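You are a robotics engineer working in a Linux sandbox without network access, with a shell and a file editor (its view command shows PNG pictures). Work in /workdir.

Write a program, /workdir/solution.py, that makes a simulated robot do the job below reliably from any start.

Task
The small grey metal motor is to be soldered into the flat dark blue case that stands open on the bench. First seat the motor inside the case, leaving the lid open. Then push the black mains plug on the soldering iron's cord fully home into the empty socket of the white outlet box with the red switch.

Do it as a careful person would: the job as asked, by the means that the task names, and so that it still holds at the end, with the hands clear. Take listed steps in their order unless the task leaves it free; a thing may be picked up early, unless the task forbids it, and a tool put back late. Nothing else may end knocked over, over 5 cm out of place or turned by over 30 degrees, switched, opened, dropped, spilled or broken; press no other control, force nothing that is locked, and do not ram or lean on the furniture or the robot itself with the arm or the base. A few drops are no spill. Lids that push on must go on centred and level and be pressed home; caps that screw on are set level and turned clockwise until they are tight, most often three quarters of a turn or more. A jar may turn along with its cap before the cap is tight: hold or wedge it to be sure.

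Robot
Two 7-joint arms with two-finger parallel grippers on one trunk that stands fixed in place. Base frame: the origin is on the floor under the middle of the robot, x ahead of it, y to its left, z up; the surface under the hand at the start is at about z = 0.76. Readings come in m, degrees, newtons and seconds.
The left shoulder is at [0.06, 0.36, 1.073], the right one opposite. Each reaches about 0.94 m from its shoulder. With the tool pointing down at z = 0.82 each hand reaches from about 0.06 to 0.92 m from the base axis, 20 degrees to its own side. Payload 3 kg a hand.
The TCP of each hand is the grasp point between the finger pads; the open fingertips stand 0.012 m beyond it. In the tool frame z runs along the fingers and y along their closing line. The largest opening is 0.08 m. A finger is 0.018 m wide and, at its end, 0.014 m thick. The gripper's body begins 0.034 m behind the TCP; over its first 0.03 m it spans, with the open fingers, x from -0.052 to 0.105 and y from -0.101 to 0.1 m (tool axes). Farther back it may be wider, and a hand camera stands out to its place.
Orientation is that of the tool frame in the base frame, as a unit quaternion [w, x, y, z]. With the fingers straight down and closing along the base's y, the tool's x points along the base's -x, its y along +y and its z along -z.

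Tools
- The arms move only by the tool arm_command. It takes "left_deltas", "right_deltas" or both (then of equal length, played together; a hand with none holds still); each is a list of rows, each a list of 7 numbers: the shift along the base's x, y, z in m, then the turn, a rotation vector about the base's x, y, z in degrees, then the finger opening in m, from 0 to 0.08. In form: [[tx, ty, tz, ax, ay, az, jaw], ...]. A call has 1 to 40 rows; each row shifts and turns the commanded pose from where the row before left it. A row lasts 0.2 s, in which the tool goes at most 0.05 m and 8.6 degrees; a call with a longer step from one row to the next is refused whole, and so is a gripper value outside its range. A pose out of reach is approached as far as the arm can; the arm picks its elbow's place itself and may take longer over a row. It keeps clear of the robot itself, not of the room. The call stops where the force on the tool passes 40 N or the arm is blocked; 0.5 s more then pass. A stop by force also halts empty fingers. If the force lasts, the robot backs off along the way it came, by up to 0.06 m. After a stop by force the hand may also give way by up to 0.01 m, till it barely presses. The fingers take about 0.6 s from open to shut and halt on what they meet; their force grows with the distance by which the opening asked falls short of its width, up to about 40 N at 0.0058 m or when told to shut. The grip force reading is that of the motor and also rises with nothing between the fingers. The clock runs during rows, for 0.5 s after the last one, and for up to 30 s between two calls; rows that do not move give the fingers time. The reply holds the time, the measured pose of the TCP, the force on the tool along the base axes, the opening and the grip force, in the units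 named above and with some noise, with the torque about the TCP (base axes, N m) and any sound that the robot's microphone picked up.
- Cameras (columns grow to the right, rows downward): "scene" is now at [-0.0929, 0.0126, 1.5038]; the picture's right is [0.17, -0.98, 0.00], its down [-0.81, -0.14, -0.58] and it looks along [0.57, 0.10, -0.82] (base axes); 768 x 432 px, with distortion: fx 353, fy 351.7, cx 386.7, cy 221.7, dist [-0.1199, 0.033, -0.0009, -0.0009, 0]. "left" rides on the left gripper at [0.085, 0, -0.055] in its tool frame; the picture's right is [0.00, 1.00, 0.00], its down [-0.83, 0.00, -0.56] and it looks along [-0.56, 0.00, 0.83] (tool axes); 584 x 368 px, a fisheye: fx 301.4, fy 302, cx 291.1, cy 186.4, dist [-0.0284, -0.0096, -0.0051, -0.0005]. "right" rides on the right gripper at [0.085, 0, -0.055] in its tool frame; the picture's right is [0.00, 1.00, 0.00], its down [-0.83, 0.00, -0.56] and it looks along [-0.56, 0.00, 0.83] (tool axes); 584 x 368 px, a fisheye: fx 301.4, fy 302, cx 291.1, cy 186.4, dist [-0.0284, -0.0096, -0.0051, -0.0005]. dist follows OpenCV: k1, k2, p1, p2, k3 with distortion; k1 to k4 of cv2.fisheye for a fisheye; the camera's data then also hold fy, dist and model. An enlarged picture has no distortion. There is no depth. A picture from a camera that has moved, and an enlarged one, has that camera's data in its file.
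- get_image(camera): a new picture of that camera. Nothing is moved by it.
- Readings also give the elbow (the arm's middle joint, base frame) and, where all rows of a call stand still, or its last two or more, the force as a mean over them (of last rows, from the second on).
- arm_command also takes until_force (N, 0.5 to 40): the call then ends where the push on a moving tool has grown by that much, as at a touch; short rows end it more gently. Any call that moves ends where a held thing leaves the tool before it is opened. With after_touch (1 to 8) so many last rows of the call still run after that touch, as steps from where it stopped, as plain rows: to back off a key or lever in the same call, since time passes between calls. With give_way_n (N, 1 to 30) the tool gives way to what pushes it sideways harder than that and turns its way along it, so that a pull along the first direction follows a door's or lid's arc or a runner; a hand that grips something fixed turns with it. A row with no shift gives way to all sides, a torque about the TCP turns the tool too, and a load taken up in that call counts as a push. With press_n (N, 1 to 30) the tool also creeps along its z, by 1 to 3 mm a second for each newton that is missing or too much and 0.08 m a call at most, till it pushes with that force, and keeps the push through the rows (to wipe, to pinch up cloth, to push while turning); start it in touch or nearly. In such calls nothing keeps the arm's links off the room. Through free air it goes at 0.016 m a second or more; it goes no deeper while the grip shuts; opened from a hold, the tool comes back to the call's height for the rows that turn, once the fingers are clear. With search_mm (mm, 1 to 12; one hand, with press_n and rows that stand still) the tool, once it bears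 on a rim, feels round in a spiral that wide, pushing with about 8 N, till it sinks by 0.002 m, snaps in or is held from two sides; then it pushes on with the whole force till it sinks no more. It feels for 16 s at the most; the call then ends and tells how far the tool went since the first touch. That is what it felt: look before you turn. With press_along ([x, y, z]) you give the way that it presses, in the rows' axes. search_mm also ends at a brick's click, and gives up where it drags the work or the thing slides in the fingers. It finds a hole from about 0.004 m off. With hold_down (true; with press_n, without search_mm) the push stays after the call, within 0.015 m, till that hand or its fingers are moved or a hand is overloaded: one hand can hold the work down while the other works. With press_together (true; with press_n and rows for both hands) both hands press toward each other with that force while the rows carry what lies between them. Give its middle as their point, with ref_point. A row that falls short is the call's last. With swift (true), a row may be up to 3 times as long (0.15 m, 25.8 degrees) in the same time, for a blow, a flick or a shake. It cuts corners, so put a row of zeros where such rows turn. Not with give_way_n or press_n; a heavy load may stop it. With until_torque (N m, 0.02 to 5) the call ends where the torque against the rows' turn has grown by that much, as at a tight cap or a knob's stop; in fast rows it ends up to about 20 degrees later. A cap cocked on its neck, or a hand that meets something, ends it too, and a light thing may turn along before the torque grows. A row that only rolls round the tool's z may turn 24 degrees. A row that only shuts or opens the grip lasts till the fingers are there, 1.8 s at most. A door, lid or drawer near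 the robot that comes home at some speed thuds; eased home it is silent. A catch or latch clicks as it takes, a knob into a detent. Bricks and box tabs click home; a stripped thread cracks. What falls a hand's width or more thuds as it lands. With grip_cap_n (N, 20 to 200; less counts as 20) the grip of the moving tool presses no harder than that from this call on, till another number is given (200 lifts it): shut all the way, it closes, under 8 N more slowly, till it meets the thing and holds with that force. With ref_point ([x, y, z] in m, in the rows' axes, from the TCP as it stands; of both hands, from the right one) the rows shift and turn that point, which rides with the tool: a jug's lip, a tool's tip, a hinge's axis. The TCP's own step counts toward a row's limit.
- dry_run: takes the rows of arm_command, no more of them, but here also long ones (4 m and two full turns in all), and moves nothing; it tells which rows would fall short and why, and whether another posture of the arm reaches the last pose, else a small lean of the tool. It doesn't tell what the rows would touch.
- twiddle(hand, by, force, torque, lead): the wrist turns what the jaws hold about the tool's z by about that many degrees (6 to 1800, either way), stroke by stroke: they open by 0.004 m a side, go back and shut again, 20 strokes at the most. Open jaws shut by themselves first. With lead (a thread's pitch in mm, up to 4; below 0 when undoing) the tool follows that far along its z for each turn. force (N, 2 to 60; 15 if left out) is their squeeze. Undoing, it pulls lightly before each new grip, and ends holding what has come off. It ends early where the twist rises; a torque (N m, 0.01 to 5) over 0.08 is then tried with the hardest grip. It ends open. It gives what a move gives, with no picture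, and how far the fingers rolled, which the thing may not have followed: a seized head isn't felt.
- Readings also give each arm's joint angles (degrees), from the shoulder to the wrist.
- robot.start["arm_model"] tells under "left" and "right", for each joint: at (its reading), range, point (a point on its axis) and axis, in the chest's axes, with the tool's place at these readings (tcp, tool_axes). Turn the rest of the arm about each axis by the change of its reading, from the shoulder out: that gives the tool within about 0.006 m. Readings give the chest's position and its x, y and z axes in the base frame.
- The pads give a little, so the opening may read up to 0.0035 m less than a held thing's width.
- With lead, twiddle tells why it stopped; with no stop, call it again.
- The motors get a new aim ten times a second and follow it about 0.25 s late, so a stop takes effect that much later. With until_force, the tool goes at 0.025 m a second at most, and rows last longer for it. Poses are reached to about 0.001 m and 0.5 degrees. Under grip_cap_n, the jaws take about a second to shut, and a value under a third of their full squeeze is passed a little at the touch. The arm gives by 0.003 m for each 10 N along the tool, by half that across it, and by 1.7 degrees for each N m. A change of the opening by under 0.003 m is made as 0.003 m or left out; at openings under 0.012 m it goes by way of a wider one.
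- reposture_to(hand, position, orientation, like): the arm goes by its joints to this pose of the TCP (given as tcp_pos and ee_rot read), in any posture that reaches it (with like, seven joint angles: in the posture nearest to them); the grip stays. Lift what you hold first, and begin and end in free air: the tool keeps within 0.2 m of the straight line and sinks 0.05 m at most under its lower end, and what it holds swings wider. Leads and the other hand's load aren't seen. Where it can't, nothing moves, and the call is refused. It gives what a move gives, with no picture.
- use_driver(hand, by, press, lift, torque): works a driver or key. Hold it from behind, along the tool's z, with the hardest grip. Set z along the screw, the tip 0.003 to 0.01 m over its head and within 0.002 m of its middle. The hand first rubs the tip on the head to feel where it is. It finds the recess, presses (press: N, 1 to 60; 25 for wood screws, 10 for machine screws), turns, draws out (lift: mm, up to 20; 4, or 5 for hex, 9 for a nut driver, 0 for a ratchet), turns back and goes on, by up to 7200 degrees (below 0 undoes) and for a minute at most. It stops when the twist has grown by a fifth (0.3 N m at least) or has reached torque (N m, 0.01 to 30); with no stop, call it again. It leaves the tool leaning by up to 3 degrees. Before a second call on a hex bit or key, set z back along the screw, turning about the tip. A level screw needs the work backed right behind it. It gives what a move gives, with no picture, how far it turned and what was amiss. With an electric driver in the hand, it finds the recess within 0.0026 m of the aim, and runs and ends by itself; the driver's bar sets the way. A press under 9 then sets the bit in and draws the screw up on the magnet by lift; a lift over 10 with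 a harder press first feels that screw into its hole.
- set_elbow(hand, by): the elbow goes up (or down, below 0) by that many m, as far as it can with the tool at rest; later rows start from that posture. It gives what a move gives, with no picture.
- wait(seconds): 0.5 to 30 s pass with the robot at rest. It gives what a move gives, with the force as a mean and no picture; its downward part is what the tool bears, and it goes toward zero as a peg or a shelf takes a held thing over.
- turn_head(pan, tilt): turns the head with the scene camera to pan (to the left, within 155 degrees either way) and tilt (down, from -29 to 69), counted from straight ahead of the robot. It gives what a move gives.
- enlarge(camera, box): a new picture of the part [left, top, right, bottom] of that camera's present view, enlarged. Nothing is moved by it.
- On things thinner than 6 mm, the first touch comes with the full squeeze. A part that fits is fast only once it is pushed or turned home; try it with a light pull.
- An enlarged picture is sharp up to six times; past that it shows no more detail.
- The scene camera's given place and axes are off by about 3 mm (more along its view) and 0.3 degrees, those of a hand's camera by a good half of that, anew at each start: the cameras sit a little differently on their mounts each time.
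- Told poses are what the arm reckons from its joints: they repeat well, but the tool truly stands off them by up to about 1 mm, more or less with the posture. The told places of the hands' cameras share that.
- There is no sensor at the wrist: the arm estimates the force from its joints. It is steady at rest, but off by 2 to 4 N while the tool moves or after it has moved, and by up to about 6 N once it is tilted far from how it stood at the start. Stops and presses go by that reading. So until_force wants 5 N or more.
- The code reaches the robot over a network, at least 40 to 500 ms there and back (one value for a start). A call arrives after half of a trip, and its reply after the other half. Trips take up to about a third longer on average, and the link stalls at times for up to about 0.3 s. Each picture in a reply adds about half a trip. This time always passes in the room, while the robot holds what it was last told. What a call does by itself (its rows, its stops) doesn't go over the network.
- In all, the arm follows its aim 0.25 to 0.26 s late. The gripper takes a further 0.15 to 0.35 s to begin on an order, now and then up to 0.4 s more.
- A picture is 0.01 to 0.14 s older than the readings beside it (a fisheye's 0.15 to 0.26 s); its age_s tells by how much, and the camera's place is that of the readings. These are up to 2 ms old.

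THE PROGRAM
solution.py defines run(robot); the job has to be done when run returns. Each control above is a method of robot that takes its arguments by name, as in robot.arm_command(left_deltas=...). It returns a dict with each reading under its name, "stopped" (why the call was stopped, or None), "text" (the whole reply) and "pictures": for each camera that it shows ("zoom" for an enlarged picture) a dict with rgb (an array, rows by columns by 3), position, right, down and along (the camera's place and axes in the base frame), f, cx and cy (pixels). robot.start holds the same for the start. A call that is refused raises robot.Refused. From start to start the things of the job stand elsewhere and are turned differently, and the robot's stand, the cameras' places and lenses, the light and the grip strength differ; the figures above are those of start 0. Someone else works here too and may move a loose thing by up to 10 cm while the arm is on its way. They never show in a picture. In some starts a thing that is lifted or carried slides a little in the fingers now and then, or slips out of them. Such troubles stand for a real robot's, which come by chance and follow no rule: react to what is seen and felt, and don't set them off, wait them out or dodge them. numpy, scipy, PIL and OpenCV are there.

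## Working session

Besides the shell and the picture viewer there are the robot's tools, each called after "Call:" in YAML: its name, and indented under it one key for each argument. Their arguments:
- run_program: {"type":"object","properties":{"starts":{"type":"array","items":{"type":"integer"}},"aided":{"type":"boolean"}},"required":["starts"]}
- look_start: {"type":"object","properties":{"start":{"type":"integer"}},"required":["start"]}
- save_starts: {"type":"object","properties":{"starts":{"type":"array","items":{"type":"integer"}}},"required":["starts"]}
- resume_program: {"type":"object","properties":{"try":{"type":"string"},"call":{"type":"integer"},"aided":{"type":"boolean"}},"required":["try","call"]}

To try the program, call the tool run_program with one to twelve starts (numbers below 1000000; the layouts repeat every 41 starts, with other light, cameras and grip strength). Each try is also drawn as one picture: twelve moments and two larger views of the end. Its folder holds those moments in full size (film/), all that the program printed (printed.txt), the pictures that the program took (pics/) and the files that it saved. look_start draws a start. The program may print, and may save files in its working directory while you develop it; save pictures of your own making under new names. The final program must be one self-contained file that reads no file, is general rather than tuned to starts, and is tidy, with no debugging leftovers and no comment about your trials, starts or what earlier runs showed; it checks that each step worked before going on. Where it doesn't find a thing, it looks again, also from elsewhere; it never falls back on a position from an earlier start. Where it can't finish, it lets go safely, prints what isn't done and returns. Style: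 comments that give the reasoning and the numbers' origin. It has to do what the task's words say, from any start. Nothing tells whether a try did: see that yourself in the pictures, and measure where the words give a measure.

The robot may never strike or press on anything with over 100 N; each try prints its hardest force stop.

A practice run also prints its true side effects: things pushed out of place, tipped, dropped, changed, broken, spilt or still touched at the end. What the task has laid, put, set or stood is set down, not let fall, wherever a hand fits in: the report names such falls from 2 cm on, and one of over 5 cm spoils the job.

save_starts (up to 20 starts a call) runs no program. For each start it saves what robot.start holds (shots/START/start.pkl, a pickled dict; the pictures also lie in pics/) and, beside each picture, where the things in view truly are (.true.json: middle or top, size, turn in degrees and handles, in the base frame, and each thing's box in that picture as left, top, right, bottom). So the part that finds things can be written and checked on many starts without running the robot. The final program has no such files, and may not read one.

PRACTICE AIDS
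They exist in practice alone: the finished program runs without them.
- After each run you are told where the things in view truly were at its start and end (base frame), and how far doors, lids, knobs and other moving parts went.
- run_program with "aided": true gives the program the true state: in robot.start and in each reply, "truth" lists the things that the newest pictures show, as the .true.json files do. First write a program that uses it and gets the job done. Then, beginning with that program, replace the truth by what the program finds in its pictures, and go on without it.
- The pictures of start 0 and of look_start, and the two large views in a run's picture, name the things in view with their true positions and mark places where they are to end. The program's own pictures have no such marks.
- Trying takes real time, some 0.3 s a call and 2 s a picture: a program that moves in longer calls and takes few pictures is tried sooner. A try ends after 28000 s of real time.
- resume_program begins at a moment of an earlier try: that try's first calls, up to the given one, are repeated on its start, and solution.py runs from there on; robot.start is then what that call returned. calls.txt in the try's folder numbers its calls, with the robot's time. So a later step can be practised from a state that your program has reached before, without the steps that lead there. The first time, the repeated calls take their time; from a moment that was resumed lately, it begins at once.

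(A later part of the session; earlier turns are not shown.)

Call:
run_program:
  starts: [102,103,104,105,106,107,108,109,110,111]

```text
start 102: the program ran to its end; ended at 207 s after 154 calls; force stops 0; side effects: none; picture: runs/044_start102/film.png
truly, at the start (base frame, m): small motor middle [0.292, 0.102, 0.77], turned -143.0 degrees; flat bit case middle [0.554, 0.136, 0.768], turned 84.0 degrees; soldering iron plug middle [0.73, 0.04, 0.781], turned 59.0 degrees; socket middle [0.885, 0.04, 0.79], turned -90.0 degrees; white solvent dish middle [0.59, -0.29, 0.777], turned -90.0 degrees; blue bottle cap middle [0.75, -0.295, 0.871], turned -90.0 degrees; steel parts dish middle [0.67, -0.18, 0.77], turned -90.0 degrees; alcohol bottle middle [0.75, -0.295, 0.818], turned -90.0 degrees; bit case lid middle [0.549, 0.092, 0.816], turned to 95.0 degrees (shut 0.0, open 95.0); spliced stiff wire middle [0.772, -0.194, 0.763], turned -82.0 degrees; large screwdriver middle [0.71, 0.335, 0.771], turned -15.0 degrees; soldering iron cord middle [0.61, 0.28, 0.765]; nipper handle middle [0.715, 0.34, 0.778], turned to 29.8 degrees (shut 0.0, open 30.0); wire nippers middle [0.708, 0.387, 0.767], turned 5.0 degrees; test lamp middle [0.84, -0.145, 0.784], turned -85.0 degrees; small screwdriver middle [0.733, 0.292, 0.767], turned -18.0 degrees
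truly, at the end (base frame, m): small motor middle [0.557, 0.141, 0.775], turned 84.0 degrees; flat bit case middle [0.554, 0.136, 0.768], turned 84.0 degrees; soldering iron plug middle [0.885, 0.04, 0.804], turned -90.0 degrees; socket middle [0.885, 0.04, 0.79], turned -90.0 degrees; blue bottle cap middle [0.75, -0.295, 0.871], turned -90.0 degrees; soldering iron cord middle [0.625, 0.28, 0.767]; bit case lid middle [0.549, 0.092, 0.816], turned to 95.0 degrees (shut 0.0, open 95.0); steel parts dish middle [0.67, -0.18, 0.77], turned -90.0 degrees; large screwdriver middle [0.71, 0.335, 0.771], turned -15.0 degrees; white solvent dish middle [0.59, -0.29, 0.777], turned -90.0 degrees; nipper handle middle [0.715, 0.34, 0.778], turned to 29.8 degrees (shut 0.0, open 30.0); alcohol bottle middle [0.75, -0.295, 0.818], turned -90.0 degrees; small screwdriver middle [0.733, 0.292, 0.767], turned -18.0 degrees; wire nippers middle [0.708, 0.387, 0.767], turned 5.0 degrees; spliced stiff wire middle [0.772, -0.194, 0.763], turned -82.0 degrees; red test probe middle [0.77, 0.368, 0.77], turned -137.0 degrees
truly, parts that move: bit case lid turns from 0 (shut) to 95 (open) degrees: 95 at the start, 95 to 95 on the way, 95 at the end; nipper handle turns from 0 (shut) to 30 (open) degrees: 29.8 at the start, 29.8 to 29.8 on the way, 29.8 at the end; iron temperature wheel turns from -125 (shut) to 125 (open) degrees: 25 at the start, 25 to 25 on the way, 25 at the end; bench outlet switch turns from -12 (shut) to 12 (open) degrees: -12 at the start, -12 to -12 on the way, -12 at the end; stand solder reel turns from -720 (shut) to 720 (open) degrees: 0 at the start, 0 to 0 on the way, 0 at the end; salvage drawer slides from 0 (shut) to 105 (open) mm: 0 at the start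, 0 to 0 on the way, 0 at the end; sleeves drawer slides from 0 (shut) to 105 (open) mm: 0 at the start, 0 to 0 on the way, 0 at the end; cells drawer slides from 0 (shut) to 105 (open) mm: 0 at the start, 0 to 0 on the way, 0 at the end
Done.

start 103: the program ran to its end; ended at 367 s after 218 calls; force stops 0; side effects: none; picture: runs/044_start103/film.png
truly, at the start (base frame, m): small motor middle [0.698, 0.089, 0.771], turned 115.0 degrees; flat bit case middle [0.694, -0.017, 0.768], turned -146.0 degrees; soldering iron plug middle [0.654, 0.091, 0.781], turned -17.0 degrees; socket middle [0.885, 0.04, 0.79], turned -90.0 degrees; blue bottle cap middle [0.75, -0.295, 0.871], turned -90.0 degrees; white solvent dish middle [0.59, -0.29, 0.777], turned -90.0 degrees; soldering iron cord middle [0.595, 0.283, 0.764]; large screwdriver middle [0.71, 0.335, 0.771], turned -15.0 degrees; steel parts dish middle [0.67, -0.18, 0.77], turned -90.0 degrees; alcohol bottle middle [0.75, -0.295, 0.818], turned -90.0 degrees; nipper handle middle [0.715, 0.34, 0.778], turned to 29.8 degrees (shut 0.0, open 30.0); wire nippers middle [0.708, 0.387, 0.767], turned 5.0 degrees; spliced stiff wire middle [0.772, -0.194, 0.763], turned -82.0 degrees; small screwdriver middle [0.733, 0.292, 0.767], turned -18.0 degrees; bit case lid middle [0.73, 0.008, 0.816], turned to 95.0 degrees (shut 0.0, open 95.0); red test probe middle [0.77, 0.368, 0.77], turned -137.0 degrees
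truly, at the end (base frame, m): small motor middle [0.687, -0.02, 0.775], turned -146.0 degrees; flat bit case middle [0.694, -0.017, 0.768], turned -146.0 degrees; soldering iron plug middle [0.885, 0.04, 0.804], turned -90.0 degrees; socket middle [0.885, 0.04, 0.79], turned -90.0 degrees; blue bottle cap middle [0.75, -0.295, 0.871], turned -90.0 degrees; soldering iron cord middle [0.648, 0.285, 0.766]; steel parts dish middle [0.67, -0.18, 0.77], turned -90.0 degrees; large screwdriver middle [0.71, 0.335, 0.771], turned -15.0 degrees; white solvent dish middle [0.59, -0.29, 0.777], turned -90.0 degrees; nipper handle middle [0.715, 0.34, 0.778], turned to 29.8 degrees (shut 0.0, open 30.0); alcohol bottle middle [0.75, -0.295, 0.818], turned -90.0 degrees; small screwdriver middle [0.733, 0.292, 0.767], turned -18.0 degrees; bit case lid middle [0.73, 0.008, 0.816], turned to 95.0 degrees (shut 0.0, open 95.0); spliced stiff wire middle [0.772, -0.194, 0.763], turned -82.0 degrees; wire nippers middle [0.708, 0.387, 0.767], turned 5.0 degrees; red test probe middle [0.77, 0.368, 0.77], turned -137.0 degrees
truly, parts that move: nipper handle turns from 0 (shut) to 30 (open) degrees: 29.8 at the start, 29.8 to 29.8 on the way, 29.8 at the end; bit case lid turns from 0 (shut) to 95 (open) degrees: 95 at the start, 95 to 95 on the way, 95 at the end; tweezer leaf turns from 0 (shut) to 3 (open) degrees: 3.2 at the start, 3.2 to 3.2 on the way, 3.2 at the end; bench outlet switch turns from -12 (shut) to 12 (open) degrees: -12 at the start, -12 to -12 on the way, -12 at the end; stand solder reel turns from -720 (shut) to 720 (open) degrees: 0 at the start, 0 to 0 on the way, 0 at the end; salvage drawer slides from 0 (shut) to 105 (open) mm: 0 at the start, 0 to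 0 on the way, 0 at the end; cells drawer slides from 0 (shut) to 105 (open) mm: 0 at the start, 0 to 0 on the way, 0 at the end; resistors drawer slides from 0 (shut) to 105 (open) mm: 0 at the start, 0 to 0 on the way, 0 at the end
Setback: stopped in row 6 (left hand): the held thing left the tool; the commanded pose is now the measured one
Setback: stopped in row 8 (left hand): the held thing left the tool; the commanded pose is now the measured one
Done.

start 104: the program ran to its end; ended at 275 s after 155 calls; force stops 0; side effects: none; picture: runs/044_start104/film.png
truly, at the start (base frame, m): small motor middle [0.352, 0.213, 0.77], turned 78.0 degrees; flat bit case middle [0.687, -0.114, 0.768], turned -124.0 degrees; soldering iron plug middle [0.58, -0.076, 0.781], turned 68.0 degrees; socket middle [0.885, -0.06, 0.79], turned -90.0 degrees; blue bottle cap middle [0.75, -0.395, 0.871], turned -90.0 degrees; large screwdriver middle [0.71, 0.235, 0.771], turned -15.0 degrees; nipper handle middle [0.715, 0.24, 0.778], turned to 29.8 degrees (shut 0.0, open 30.0); wire nippers middle [0.708, 0.287, 0.767], turned 5.0 degrees; small screwdriver middle [0.733, 0.192, 0.767], turned -18.0 degrees; soldering iron cord middle [0.59, 0.18, 0.765]; white solvent dish middle [0.59, -0.39, 0.777], turned -90.0 degrees; alcohol bottle middle [0.75, -0.395, 0.818], turned -90.0 degrees; steel parts dish middle [0.67, -0.28, 0.77], turned -90.0 degrees; red test probe middle [0.77, 0.268, 0.77], turned -137.0 degrees; red meter plug middle [0.78, 0.392, 0.793], turned -87.0 degrees; black test probe middle [0.759, 0.339, 0.766], turned 10.0 degrees
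truly, at the end (base frame, m): small motor middle [0.682, -0.128, 0.775], turned -125.0 degrees; flat bit case middle [0.687, -0.114, 0.768], turned -124.0 degrees; soldering iron plug middle [0.885, -0.06, 0.804], turned -90.0 degrees; socket middle [0.885, -0.06, 0.79], turned -90.0 degrees; blue bottle cap middle [0.75, -0.395, 0.871], turned -90.0 degrees; soldering iron cord middle [0.623, 0.167, 0.768]; steel parts dish middle [0.67, -0.28, 0.77], turned -90.0 degrees; large screwdriver middle [0.71, 0.235, 0.771], turned -15.0 degrees; white solvent dish middle [0.59, -0.39, 0.777], turned -90.0 degrees; nipper handle middle [0.715, 0.24, 0.778], turned to 29.8 degrees (shut 0.0, open 30.0); alcohol bottle middle [0.75, -0.395, 0.818], turned -90.0 degrees; small screwdriver middle [0.733, 0.192, 0.767], turned -18.0 degrees; bit case lid middle [0.712, -0.078, 0.816], turned to 95.0 degrees (shut 0.0, open 95.0); wire nippers middle [0.708, 0.287, 0.767], turned 5.0 degrees; spliced stiff wire middle [0.772, -0.294, 0.763], turned -82.0 degrees; red test probe middle [0.77, 0.268, 0.77], turned -137.0 degrees
truly, parts that move: nipper handle turns from 0 (shut) to 30 (open) degrees: 29.8 at the start, 29.8 to 29.8 on the way, 29.8 at the end; bit case lid turns from 0 (shut) to 95 (open) degrees: 95 at the start, 95 to 95 on the way, 95 at the end; iron temperature wheel turns from -125 (shut) to 125 (open) degrees: 25 at the start, 25 to 25 on the way, 25 at the end; bench outlet switch turns from -12 (shut) to 12 (open) degrees: -12 at the start, -12 to -12 on the way, -12 at the end; tweezer leaf turns from 0 (shut) to 3 (open) degrees: 3.2 at the start, 3.2 to 3.2 on the way, 3.2 at the end; stand solder reel turns from -720 (shut) to 720 (open) degrees: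 0 at the start, 0 to 0 on the way, 0 at the end; parts box lid turns from 0 (shut) to 110 (open) degrees: 91 at the start, 91 to 91 on the way, 91 at the end
Setback: the motor isn't where it was
Done.

start 105: the program ran to its end; ended at 205 s after 148 calls; force stops 0; side effects: none; picture: runs/044_start105/film.png
truly, at the start (base frame, m): small motor middle [0.658, 0.058, 0.77], turned -28.0 degrees; flat bit case middle [0.799, 0.051, 0.768], turned 66.0 degrees; soldering iron plug middle [0.672, 0.144, 0.781], turned -66.0 degrees; socket middle [0.935, 0.09, 0.79], turned -90.0 degrees; soldering iron cord middle [0.628, 0.331, 0.765]; large screwdriver middle [0.76, 0.385, 0.771], turned -15.0 degrees; nipper handle middle [0.766, 0.39, 0.778], turned to 29.8 degrees (shut 0.0, open 30.0); wire nippers middle [0.758, 0.437, 0.767], turned 5.0 degrees; small screwdriver middle [0.783, 0.342, 0.767], turned -18.0 degrees; white solvent dish middle [0.64, -0.24, 0.777], turned -90.0 degrees; blue bottle cap middle [0.8, -0.245, 0.871], turned -90.0 degrees; black meter lead middle [0.723, 0.581, 0.763]; red test probe middle [0.82, 0.418, 0.77], turned -137.0 degrees; black test probe middle [0.809, 0.489, 0.766], turned 10.0 degrees; tweezer leaf middle [0.752, 0.579, 0.769], turned to 3.2 degrees (shut 0.0, open 3.0); steel parts dish middle [0.72, -0.13, 0.77], turned -90.0 degrees
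truly, at the end (base frame, m): small motor middle [0.799, 0.055, 0.775], turned 91.0 degrees; flat bit case middle [0.799, 0.051, 0.768], turned 66.0 degrees; soldering iron plug middle [0.935, 0.09, 0.804], turned -90.0 degrees; socket middle [0.935, 0.09, 0.79], turned -90.0 degrees; blue bottle cap middle [0.8, -0.245, 0.871], turned -90.0 degrees; soldering iron cord middle [0.682, 0.323, 0.767]; steel parts dish middle [0.72, -0.13, 0.77], turned -90.0 degrees; bit case lid middle [0.781, 0.011, 0.816], turned to 95.0 degrees (shut 0.0, open 95.0); large screwdriver middle [0.76, 0.385, 0.771], turned -15.0 degrees; white solvent dish middle [0.64, -0.24, 0.777], turned -90.0 degrees; nipper handle middle [0.766, 0.39, 0.778], turned to 29.8 degrees (shut 0.0, open 30.0); alcohol bottle middle [0.8, -0.245, 0.818], turned -90.0 degrees; small screwdriver middle [0.783, 0.342, 0.767], turned -18.0 degrees; wire nippers middle [0.758, 0.437, 0.767], turned 5.0 degrees; spliced stiff wire middle [0.822, -0.144, 0.763], turned -82.0 degrees; red test probe middle [0.82, 0.418, 0.77], turned -137.0 degrees
truly, parts that move: nipper handle turns from 0 (shut) to 30 (open) degrees: 29.8 at the start, 29.8 to 29.8 on the way, 29.8 at the end; tweezer leaf turns from 0 (shut) to 3 (open) degrees: 3.2 at the start, 3.2 to 3.2 on the way, 3.2 at the end; bit case lid turns from 0 (shut) to 95 (open) degrees: 95 at the start, 95 to 95 on the way, 95 at the end; bench outlet switch turns from -12 (shut) to 12 (open) degrees: -12 at the start, -12 to -12 on the way, -12 at the end; stand solder reel turns from -720 (shut) to 720 (open) degrees: 0 at the start, 0 to 0 on the way, 0 at the end; salvage drawer slides from 0 (shut) to 105 (open) mm: 0 at the start, 0 to 0 on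 the way, 0 at the end; sleeves drawer slides from 0 (shut) to 105 (open) mm: 0 at the start, 0 to 0 on the way, 0 at the end; cells drawer slides from 0 (shut) to 105 (open) mm: 0 at the start, 0 to 0 on the way, 0 at the end
Setback: the motor isn't where it was
Done.

start 106: the program ran to its end; ended at 258 s after 167 calls; force stops 0; side effects: none; picture: runs/044_start106/film.png
truly, at the start (base frame, m): small motor middle [0.326, 0.134, 0.77], turned 131.0 degrees; flat bit case middle [0.662, 0.207, 0.768], turned -31.0 degrees; soldering iron plug middle [0.682, 0.103, 0.781], turned 94.0 degrees; socket middle [0.935, 0.09, 0.79], turned -90.0 degrees; bit case lid middle [0.624, 0.229, 0.816], turned to 95.0 degrees (shut 0.0, open 95.0); blue bottle cap middle [0.8, -0.245, 0.871], turned -90.0 degrees; white solvent dish middle [0.64, -0.24, 0.777], turned -90.0 degrees; steel parts dish middle [0.72, -0.13, 0.77], turned -90.0 degrees; alcohol bottle middle [0.8, -0.245, 0.818], turned -90.0 degrees; large screwdriver middle [0.76, 0.385, 0.771], turned -15.0 degrees; soldering iron cord middle [0.688, 0.378, 0.769]; spliced stiff wire middle [0.822, -0.144, 0.763], turned -82.0 degrees; test lamp middle [0.89, -0.095, 0.784], turned -85.0 degrees; nipper handle middle [0.766, 0.39, 0.778], turned to 29.8 degrees (shut 0.0, open 30.0); small screwdriver middle [0.783, 0.342, 0.767], turned -18.0 degrees; wire nippers middle [0.758, 0.437, 0.767], turned 5.0 degrees
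truly, at the end (base frame, m): small motor middle [0.668, 0.204, 0.774], turned 149.0 degrees; flat bit case middle [0.662, 0.207, 0.768], turned -31.0 degrees; soldering iron plug middle [0.935, 0.09, 0.804], turned -90.0 degrees; socket middle [0.935, 0.09, 0.79], turned -90.0 degrees; bit case lid middle [0.624, 0.229, 0.816], turned to 95.0 degrees (shut 0.0, open 95.0); blue bottle cap middle [0.8, -0.245, 0.871], turned -90.0 degrees; soldering iron cord middle [0.737, 0.313, 0.773]; steel parts dish middle [0.72, -0.13, 0.77], turned -90.0 degrees; large screwdriver middle [0.76, 0.385, 0.771], turned -15.0 degrees; white solvent dish middle [0.64, -0.24, 0.777], turned -90.0 degrees; nipper handle middle [0.766, 0.39, 0.778], turned to 29.8 degrees (shut 0.0, open 30.0); alcohol bottle middle [0.8, -0.245, 0.818], turned -90.0 degrees; small screwdriver middle [0.783, 0.342, 0.767], turned -18.0 degrees; spliced stiff wire middle [0.822, -0.144, 0.763], turned -82.0 degrees; wire nippers middle [0.758, 0.437, 0.767], turned 5.0 degrees; red test probe middle [0.82, 0.419, 0.77], turned -138.0 degrees
truly, parts that move: bit case lid turns from 0 (shut) to 95 (open) degrees: 95 at the start, 95 to 95 on the way, 95 at the end; nipper handle turns from 0 (shut) to 30 (open) degrees: 29.8 at the start, 29.8 to 29.8 on the way, 29.8 at the end; iron temperature wheel turns from -125 (shut) to 125 (open) degrees: 25 at the start, 25 to 25 on the way, 25 at the end; tweezer leaf turns from 0 (shut) to 3 (open) degrees: 3.2 at the start, 3.2 to 3.2 on the way, 3.2 at the end; bench outlet switch turns from -12 (shut) to 12 (open) degrees: -12 at the start, -12 to -12 on the way, -12 at the end; cells drawer slides from 0 (shut) to 105 (open) mm: 0 at the start,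 0 to 0 on the way, 0 at the end; capacitors drawer slides from 0 (shut) to 105 (open) mm: 0 at the start, 0 to 0 on the way, 0 at the end; sleeves drawer slides from 0 (shut) to 105 (open) mm: 0 at the start, 0 to 0 on the way, 0 at the end
Setback: the motor isn't where it was
Done.

start 107: the program ran to its end; ended at 437 s after 266 calls; force stops 0; side effects: none; picture: runs/044_start107/film.png
truly, at the start (base frame, m): small motor middle [0.305, 0.156, 0.77], turned 113.0 degrees; flat bit case middle [0.587, 0.177, 0.768], turned -118.0 degrees; soldering iron plug middle [0.666, -0.043, 0.781], turned 45.0 degrees; socket middle [0.885, 0.04, 0.79], turned -90.0 degrees; bit case lid middle [0.608, 0.216, 0.816], turned to 95.0 degrees (shut 0.0, open 95.0); large screwdriver middle [0.71, 0.335, 0.771], turned -15.0 degrees; blue bottle cap middle [0.75, -0.295, 0.871], turned -90.0 degrees; soldering iron cord middle [0.656, 0.261, 0.769]; wire nippers middle [0.708, 0.387, 0.767], turned 5.0 degrees; nipper handle middle [0.716, 0.34, 0.778], turned to 29.8 degrees (shut 0.0, open 30.0); steel parts dish middle [0.67, -0.18, 0.77], turned -90.0 degrees; black meter lead middle [0.673, 0.531, 0.763]; iron temperature wheel middle [0.624, 0.596, 0.778], turned to 25.0 degrees (shut -125.0, open 125.0); small screwdriver middle [0.733, 0.292, 0.767], turned -18.0 degrees; alcohol bottle middle [0.75, -0.295, 0.818], turned -90.0 degrees; white solvent dish middle [0.59, -0.29, 0.777], turned -90.0 degrees
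truly, at the end (base frame, m): small motor middle [0.597, 0.173, 0.775], turned 61.0 degrees; flat bit case middle [0.587, 0.177, 0.768], turned -118.0 degrees; soldering iron plug middle [0.885, 0.04, 0.804], turned -90.0 degrees; socket middle [0.885, 0.04, 0.79], turned -90.0 degrees; blue bottle cap middle [0.75, -0.295, 0.871], turned -90.0 degrees; bit case lid middle [0.608, 0.216, 0.816], turned to 95.0 degrees (shut 0.0, open 95.0); soldering iron cord middle [0.685, 0.271, 0.773]; steel parts dish middle [0.67, -0.18, 0.77], turned -90.0 degrees; small screwdriver middle [0.733, 0.292, 0.767], turned -18.0 degrees; alcohol bottle middle [0.75, -0.295, 0.818], turned -90.0 degrees; spliced stiff wire middle [0.772, -0.194, 0.763], turned -82.0 degrees; nipper handle middle [0.716, 0.34, 0.778], turned to 29.8 degrees (shut 0.0, open 30.0); test lamp middle [0.84, -0.145, 0.784], turned -85.0 degrees; large screwdriver middle [0.71, 0.335, 0.771], turned -15.0 degrees; bench outlet switch middle [0.886, -0.026, 0.796], turned to -12.0 degrees (shut -12.0, open 12.0); old toothbrush middle [0.793, 0.354, 0.767], turned -37.0 degrees
truly, parts that move: bit case lid turns from 0 (shut) to 95 (open) degrees: 95 at the start, 95 to 95 on the way, 95 at the end; nipper handle turns from 0 (shut) to 30 (open) degrees: 29.8 at the start, 29.8 to 29.8 on the way, 29.8 at the end; iron temperature wheel turns from -125 (shut) to 125 (open) degrees: 25 at the start, 25 to 25 on the way, 25 at the end; tweezer leaf turns from 0 (shut) to 3 (open) degrees: 3.2 at the start, 3.2 to 3.2 on the way, 3.2 at the end; bench outlet switch turns from -12 (shut) to 12 (open) degrees: -12 at the start, -12 to -12 on the way, -12 at the end; stand solder reel turns from -720 (shut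) to 720 (open) degrees: 0 at the start, 0 to 0 on the way, 0 at the end; salvage drawer slides from 0 (shut) to 105 (open) mm: 0 at the start, 0 to 0 on the way, 0 at the end; cells drawer slides from 0 (shut) to 105 (open) mm: 0 at the start, 0 to 0 on the way, 0 at the end
Setback: stopped in row 1 (left hand): the held thing left the tool; the commanded pose is now the measured one
Setback: stopped in row 5 (left hand): the held thing left the tool; the commanded pose is now the measured one
Done.

start 108: the program ran to its end; ended at 251 s after 146 calls; force stops 0; side effects: none; picture: runs/044_start108/film.png
truly, at the start (base frame, m): small motor middle [0.314, -0.013, 0.77], turned -84.0 degrees; flat bit case middle [0.6, -0.029, 0.768], turned 16.0 degrees; soldering iron plug middle [0.577, 0.163, 0.781], turned -119.0 degrees; socket middle [0.885, 0.04, 0.79], turned -90.0 degrees; blue bottle cap middle [0.75, -0.295, 0.871], turned -90.0 degrees; bit case lid middle [0.558, -0.041, 0.816], turned to 95.0 degrees (shut 0.0, open 95.0); white solvent dish middle [0.59, -0.29, 0.777], turned -90.0 degrees; steel parts dish middle [0.67, -0.18, 0.77], turned -90.0 degrees; soldering iron cord middle [0.568, 0.303, 0.765]; alcohol bottle middle [0.75, -0.295, 0.818], turned -90.0 degrees; large screwdriver middle [0.71, 0.335, 0.771], turned -15.0 degrees; spliced stiff wire middle [0.772, -0.194, 0.763], turned -82.0 degrees; nipper handle middle [0.715, 0.34, 0.778], turned to 29.8 degrees (shut 0.0, open 30.0); small screwdriver middle [0.733, 0.292, 0.767], turned -18.0 degrees; wire nippers middle [0.708, 0.387, 0.767], turned 5.0 degrees; test lamp middle [0.84, -0.145, 0.784], turned -85.0 degrees
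truly, at the end (base frame, m): small motor middle [0.599, -0.032, 0.775], turned -164.0 degrees; flat bit case middle [0.6, -0.029, 0.768], turned 16.0 degrees; soldering iron plug middle [0.885, 0.04, 0.804], turned -90.0 degrees; socket middle [0.885, 0.04, 0.79], turned -90.0 degrees; blue bottle cap middle [0.75, -0.295, 0.871], turned -90.0 degrees; bit case lid middle [0.558, -0.041, 0.816], turned to 95.0 degrees (shut 0.0, open 95.0); soldering iron cord middle [0.617, 0.275, 0.768]; steel parts dish middle [0.67, -0.18, 0.77], turned -90.0 degrees; large screwdriver middle [0.71, 0.335, 0.771], turned -15.0 degrees; white solvent dish middle [0.59, -0.29, 0.777], turned -90.0 degrees; nipper handle middle [0.715, 0.34, 0.778], turned to 29.8 degrees (shut 0.0, open 30.0); alcohol bottle middle [0.75, -0.295, 0.818], turned -90.0 degrees; small screwdriver middle [0.733, 0.292, 0.767], turned -18.0 degrees; wire nippers middle [0.708, 0.387, 0.767], turned 5.0 degrees; spliced stiff wire middle [0.772, -0.194, 0.763], turned -82.0 degrees; red test probe middle [0.77, 0.368, 0.77], turned -137.0 degrees
truly, parts that move: bit case lid turns from 0 (shut) to 95 (open) degrees: 95 at the start, 95 to 95 on the way, 95 at the end; nipper handle turns from 0 (shut) to 30 (open) degrees: 29.8 at the start, 29.8 to 29.8 on the way, 29.8 at the end; iron temperature wheel turns from -125 (shut) to 125 (open) degrees: 25 at the start, 25 to 25 on the way, 25 at the end; tweezer leaf turns from 0 (shut) to 3 (open) degrees: 3.2 at the start, 3.2 to 3.2 on the way, 3.2 at the end; bench outlet switch turns from -12 (shut) to 12 (open) degrees: -12 at the start, -12 to -12 on the way, -12 at the end; stand solder reel turns from -720 (shut) to 720 (open) degrees: 0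 at the start, 0 to 0 on the way, 0 at the end; salvage drawer slides from 0 (shut) to 105 (open) mm: 0 at the start, 0 to 0 on the way, 0 at the end; cells drawer slides from 0 (shut) to 105 (open) mm: 0 at the start, 0 to 0 on the way, 0 at the end
Setback: the motor isn't where it was
Done.

start 109: the program ran to its end; ended at 182 s after 124 calls; force stops 0; side effects: none; picture: runs/044_start109/film.png
truly, at the start (base frame, m): small motor middle [0.402, 0.047, 0.77], turned -174.0 degrees; flat bit case middle [0.61, 0.112, 0.768], turned -133.0 degrees; soldering iron plug middle [0.662, -0.005, 0.781], turned 121.0 degrees; socket middle [0.885, 0.04, 0.79], turned -90.0 degrees; large screwdriver middle [0.71, 0.335, 0.771], turned -15.0 degrees; soldering iron cord middle [0.609, 0.283, 0.765]; blue bottle cap middle [0.75, -0.295, 0.871], turned -90.0 degrees; nipper handle middle [0.715, 0.34, 0.778], turned to 29.8 degrees (shut 0.0, open 30.0); wire nippers middle [0.708, 0.387, 0.767], turned 5.0 degrees; bit case lid middle [0.64, 0.144, 0.816], turned to 95.0 degrees (shut 0.0, open 95.0); steel parts dish middle [0.67, -0.18, 0.77], turned -90.0 degrees; small screwdriver middle [0.733, 0.292, 0.767], turned -18.0 degrees; black meter lead middle [0.673, 0.531, 0.763]; black test probe middle [0.759, 0.439, 0.766], turned 10.0 degrees; tweezer leaf middle [0.702, 0.529, 0.769], turned to 3.2 degrees (shut 0.0, open 3.0); red meter plug middle [0.781, 0.492, 0.793], turned -87.0 degrees
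truly, at the end (base frame, m): small motor middle [0.606, 0.107, 0.775], turned -158.0 degrees; flat bit case middle [0.61, 0.112, 0.768], turned -133.0 degrees; soldering iron plug middle [0.885, 0.04, 0.804], turned -90.0 degrees; socket middle [0.885, 0.04, 0.79], turned -90.0 degrees; blue bottle cap middle [0.75, -0.295, 0.871], turned -90.0 degrees; bit case lid middle [0.64, 0.144, 0.816], turned to 95.0 degrees (shut 0.0, open 95.0); soldering iron cord middle [0.629, 0.25, 0.771]; steel parts dish middle [0.67, -0.18, 0.77], turned -90.0 degrees; large screwdriver middle [0.71, 0.335, 0.771], turned -15.0 degrees; white solvent dish middle [0.59, -0.29, 0.777], turned -90.0 degrees; nipper handle middle [0.715, 0.34, 0.778], turned to 29.8 degrees (shut 0.0, open 30.0); alcohol bottle middle [0.75, -0.295, 0.818], turned -90.0 degrees; small screwdriver middle [0.733, 0.292, 0.767], turned -18.0 degrees; wire nippers middle [0.708, 0.387, 0.767], turned 5.0 degrees; spliced stiff wire middle [0.772, -0.194, 0.763], turned -82.0 degrees; red test probe middle [0.77, 0.368, 0.77], turned -137.0 degrees
truly, parts that move: nipper handle turns from 0 (shut) to 30 (open) degrees: 29.8 at the start, 29.8 to 29.8 on the way, 29.8 at the end; bit case lid turns from 0 (shut) to 95 (open) degrees: 95 at the start, 95 to 95 on the way, 95 at the end; tweezer leaf turns from 0 (shut) to 3 (open) degrees: 3.2 at the start, 3.2 to 3.2 on the way, 3.2 at the end; iron temperature wheel turns from -125 (shut) to 125 (open) degrees: 25 at the start, 25 to 25 on the way, 25 at the end; bench outlet switch turns from -12 (shut) to 12 (open) degrees: -12 at the start, -12 to -12 on the way, -12 at the end; stand solder reel turns from -720 (shut) to 720 (open) degrees: 0 at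 the start, 0 to 0 on the way, 0 at the end; salvage drawer slides from 0 (shut) to 105 (open) mm: 0 at the start, 0 to 0 on the way, 0 at the end; cells drawer slides from 0 (shut) to 105 (open) mm: 0 at the start, 0 to 0 on the way, 0 at the end
Done.

start 110: the program ran to its end; ended at 175 s after 112 calls; force stops 0; side effects: none; picture: runs/044_start110/film.png
truly, at the start (base frame, m): small motor middle [0.363, 0.173, 0.77], turned 79.0 degrees; flat bit case middle [0.542, -0.175, 0.768], turned -160.0 degrees; soldering iron plug middle [0.619, 0.047, 0.781], turned -164.0 degrees; socket middle [0.885, -0.06, 0.79], turned -90.0 degrees; bit case lid middle [0.583, -0.16, 0.816], turned to 95.0 degrees (shut 0.0, open 95.0); large screwdriver middle [0.71, 0.235, 0.771], turned -15.0 degrees; soldering iron cord middle [0.583, 0.201, 0.764]; nipper handle middle [0.715, 0.24, 0.778], turned to 29.8 degrees (shut 0.0, open 30.0); steel parts dish middle [0.67, -0.28, 0.77], turned -90.0 degrees; white solvent dish middle [0.59, -0.39, 0.777], turned -90.0 degrees; wire nippers middle [0.708, 0.287, 0.767], turned 5.0 degrees; small screwdriver middle [0.733, 0.192, 0.767], turned -18.0 degrees; blue bottle cap middle [0.75, -0.395, 0.871], turned -90.0 degrees; red test probe middle [0.77, 0.268, 0.77], turned -137.0 degrees; red meter plug middle [0.78, 0.392, 0.793], turned -87.0 degrees; black test probe middle [0.759, 0.339, 0.766], turned 10.0 degrees
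truly, at the end (base frame, m): small motor middle [0.541, -0.179, 0.775], turned 20.0 degrees; flat bit case middle [0.542, -0.175, 0.768], turned -160.0 degrees; soldering iron plug middle [0.885, -0.06, 0.804], turned -90.0 degrees; socket middle [0.885, -0.06, 0.79], turned -90.0 degrees; blue bottle cap middle [0.75, -0.395, 0.871], turned -90.0 degrees; bit case lid middle [0.583, -0.16, 0.816], turned to 95.0 degrees (shut 0.0, open 95.0); soldering iron cord middle [0.64, 0.184, 0.766]; steel parts dish middle [0.67, -0.28, 0.77], turned -90.0 degrees; large screwdriver middle [0.71, 0.235, 0.771], turned -15.0 degrees; white solvent dish middle [0.59, -0.39, 0.777], turned -90.0 degrees; nipper handle middle [0.715, 0.24, 0.778], turned to 29.8 degrees (shut 0.0, open 30.0); alcohol bottle middle [0.75, -0.395, 0.818], turned -90.0 degrees; small screwdriver middle [0.733, 0.192, 0.767], turned -18.0 degrees; wire nippers middle [0.708, 0.287, 0.767], turned 5.0 degrees; spliced stiff wire middle [0.772, -0.294, 0.763], turned -82.0 degrees; red test probe middle [0.77, 0.268, 0.77], turned -137.0 degrees
truly, parts that move: bit case lid turns from 0 (shut) to 95 (open) degrees: 95 at the start, 95 to 95 on the way, 95 at the end; nipper handle turns from 0 (shut) to 30 (open) degrees: 29.8 at the start, 29.8 to 29.8 on the way, 29.8 at the end; multimeter dial turns from -150 (shut) to 150 (open) degrees: -60 at the start, -60 to -60 on the way, -60 at the end; tweezer leaf turns from 0 (shut) to 3 (open) degrees: 3.2 at the start, 3.2 to 3.2 on the way, 3.2 at the end; iron temperature wheel turns from -125 (shut) to 125 (open) degrees: 25 at the start, 25 to 25 on the way, 25 at the end; bench outlet switch turns from -12 (shut) to 12 (open) degrees: -12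 at the start, -12 to -12 on the way, -12 at the end; stand solder reel turns from -720 (shut) to 720 (open) degrees: 0 at the start, 0 to 0 on the way, 0 at the end; parts box lid turns from 0 (shut) to 110 (open) degrees: 91 at the start, 91 to 91 on the way, 91 at the end
Done.

start 111: the program ran to its end; ended at 180 s after 138 calls; force stops 0; side effects: none; picture: runs/044_start111/film.png
truly, at the start (base frame, m): small motor middle [0.319, 0.249, 0.77], turned -69.0 degrees; flat bit case middle [0.617, -0.06, 0.768], turned 79.0 degrees; soldering iron plug middle [0.742, -0.042, 0.781], turned 112.0 degrees; socket middle [0.885, 0.04, 0.79], turned -90.0 degrees; large screwdriver middle [0.71, 0.335, 0.771], turned -15.0 degrees; bit case lid middle [0.608, -0.103, 0.816], turned to 95.0 degrees (shut 0.0, open 95.0); soldering iron cord middle [0.619, 0.264, 0.764]; blue bottle cap middle [0.75, -0.295, 0.871], turned -90.0 degrees; nipper handle middle [0.715, 0.34, 0.778], turned to 29.8 degrees (shut 0.0, open 30.0); white solvent dish middle [0.59, -0.29, 0.777], turned -90.0 degrees; wire nippers middle [0.708, 0.387, 0.767], turned 5.0 degrees; small screwdriver middle [0.733, 0.292, 0.767], turned -18.0 degrees; steel parts dish middle [0.67, -0.18, 0.77], turned -90.0 degrees; alcohol bottle middle [0.75, -0.295, 0.818], turned -90.0 degrees; red test probe middle [0.77, 0.368, 0.77], turned -137.0 degrees; black test probe middle [0.759, 0.439, 0.766], turned 10.0 degrees
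truly, at the end (base frame, m): small motor middle [0.617, -0.053, 0.775], turned 52.0 degrees; flat bit case middle [0.617, -0.06, 0.768], turned 79.0 degrees; soldering iron plug middle [0.885, 0.04, 0.804], turned -90.0 degrees; socket middle [0.885, 0.04, 0.79], turned -90.0 degrees; bit case lid middle [0.608, -0.103, 0.816], turned to 95.0 degrees (shut 0.0, open 95.0); blue bottle cap middle [0.75, -0.295, 0.871], turned -90.0 degrees; soldering iron cord middle [0.645, 0.259, 0.768]; steel parts dish middle [0.67, -0.18, 0.77], turned -90.0 degrees; large screwdriver middle [0.71, 0.335, 0.771], turned -15.0 degrees; white solvent dish middle [0.59, -0.29, 0.777], turned -90.0 degrees; nipper handle middle [0.715, 0.34, 0.778], turned to 29.8 degrees (shut 0.0, open 30.0); alcohol bottle middle [0.75, -0.295, 0.818], turned -90.0 degrees; small screwdriver middle [0.733, 0.292, 0.767], turned -18.0 degrees; spliced stiff wire middle [0.772, -0.194, 0.763], turned -82.0 degrees; wire nippers middle [0.708, 0.387, 0.767], turned 5.0 degrees; red test probe middle [0.77, 0.368, 0.77], turned -137.0 degrees
truly, parts that move: bit case lid turns from 0 (shut) to 95 (open) degrees: 95 at the start, 95 to 95 on the way, 95 at the end; nipper handle turns from 0 (shut) to 30 (open) degrees: 29.8 at the start, 29.8 to 29.8 on the way, 29.8 at the end; tweezer leaf turns from 0 (shut) to 3 (open) degrees: 3.2 at the start, 3.2 to 3.2 on the way, 3.2 at the end; iron temperature wheel turns from -125 (shut) to 125 (open) degrees: 25 at the start, 25 to 25 on the way, 25 at the end; bench outlet switch turns from -12 (shut) to 12 (open) degrees: -12 at the start, -12 to -12 on the way, -12 at the end; multimeter dial turns from -150 (shut) to 150 (open) degrees: -60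 at the start, -60 to -60 on the way, -60 at the end; cells drawer slides from 0 (shut) to 105 (open) mm: 0 at the start, 0 to 0 on the way, 0 at the end; capacitors drawer slides from 0 (shut) to 105 (open) mm: 0 at the start, 0 to 0 on the way, 0 at the end
Done.
```

```bash
cd /workdir && cmp solution.py dev/final_042.py && echo same && wc -l solution.py && grep -n -i -E "truth|open\(|pickle|note\(" solution.py | head
```

```text
same
1813 solution.py
```

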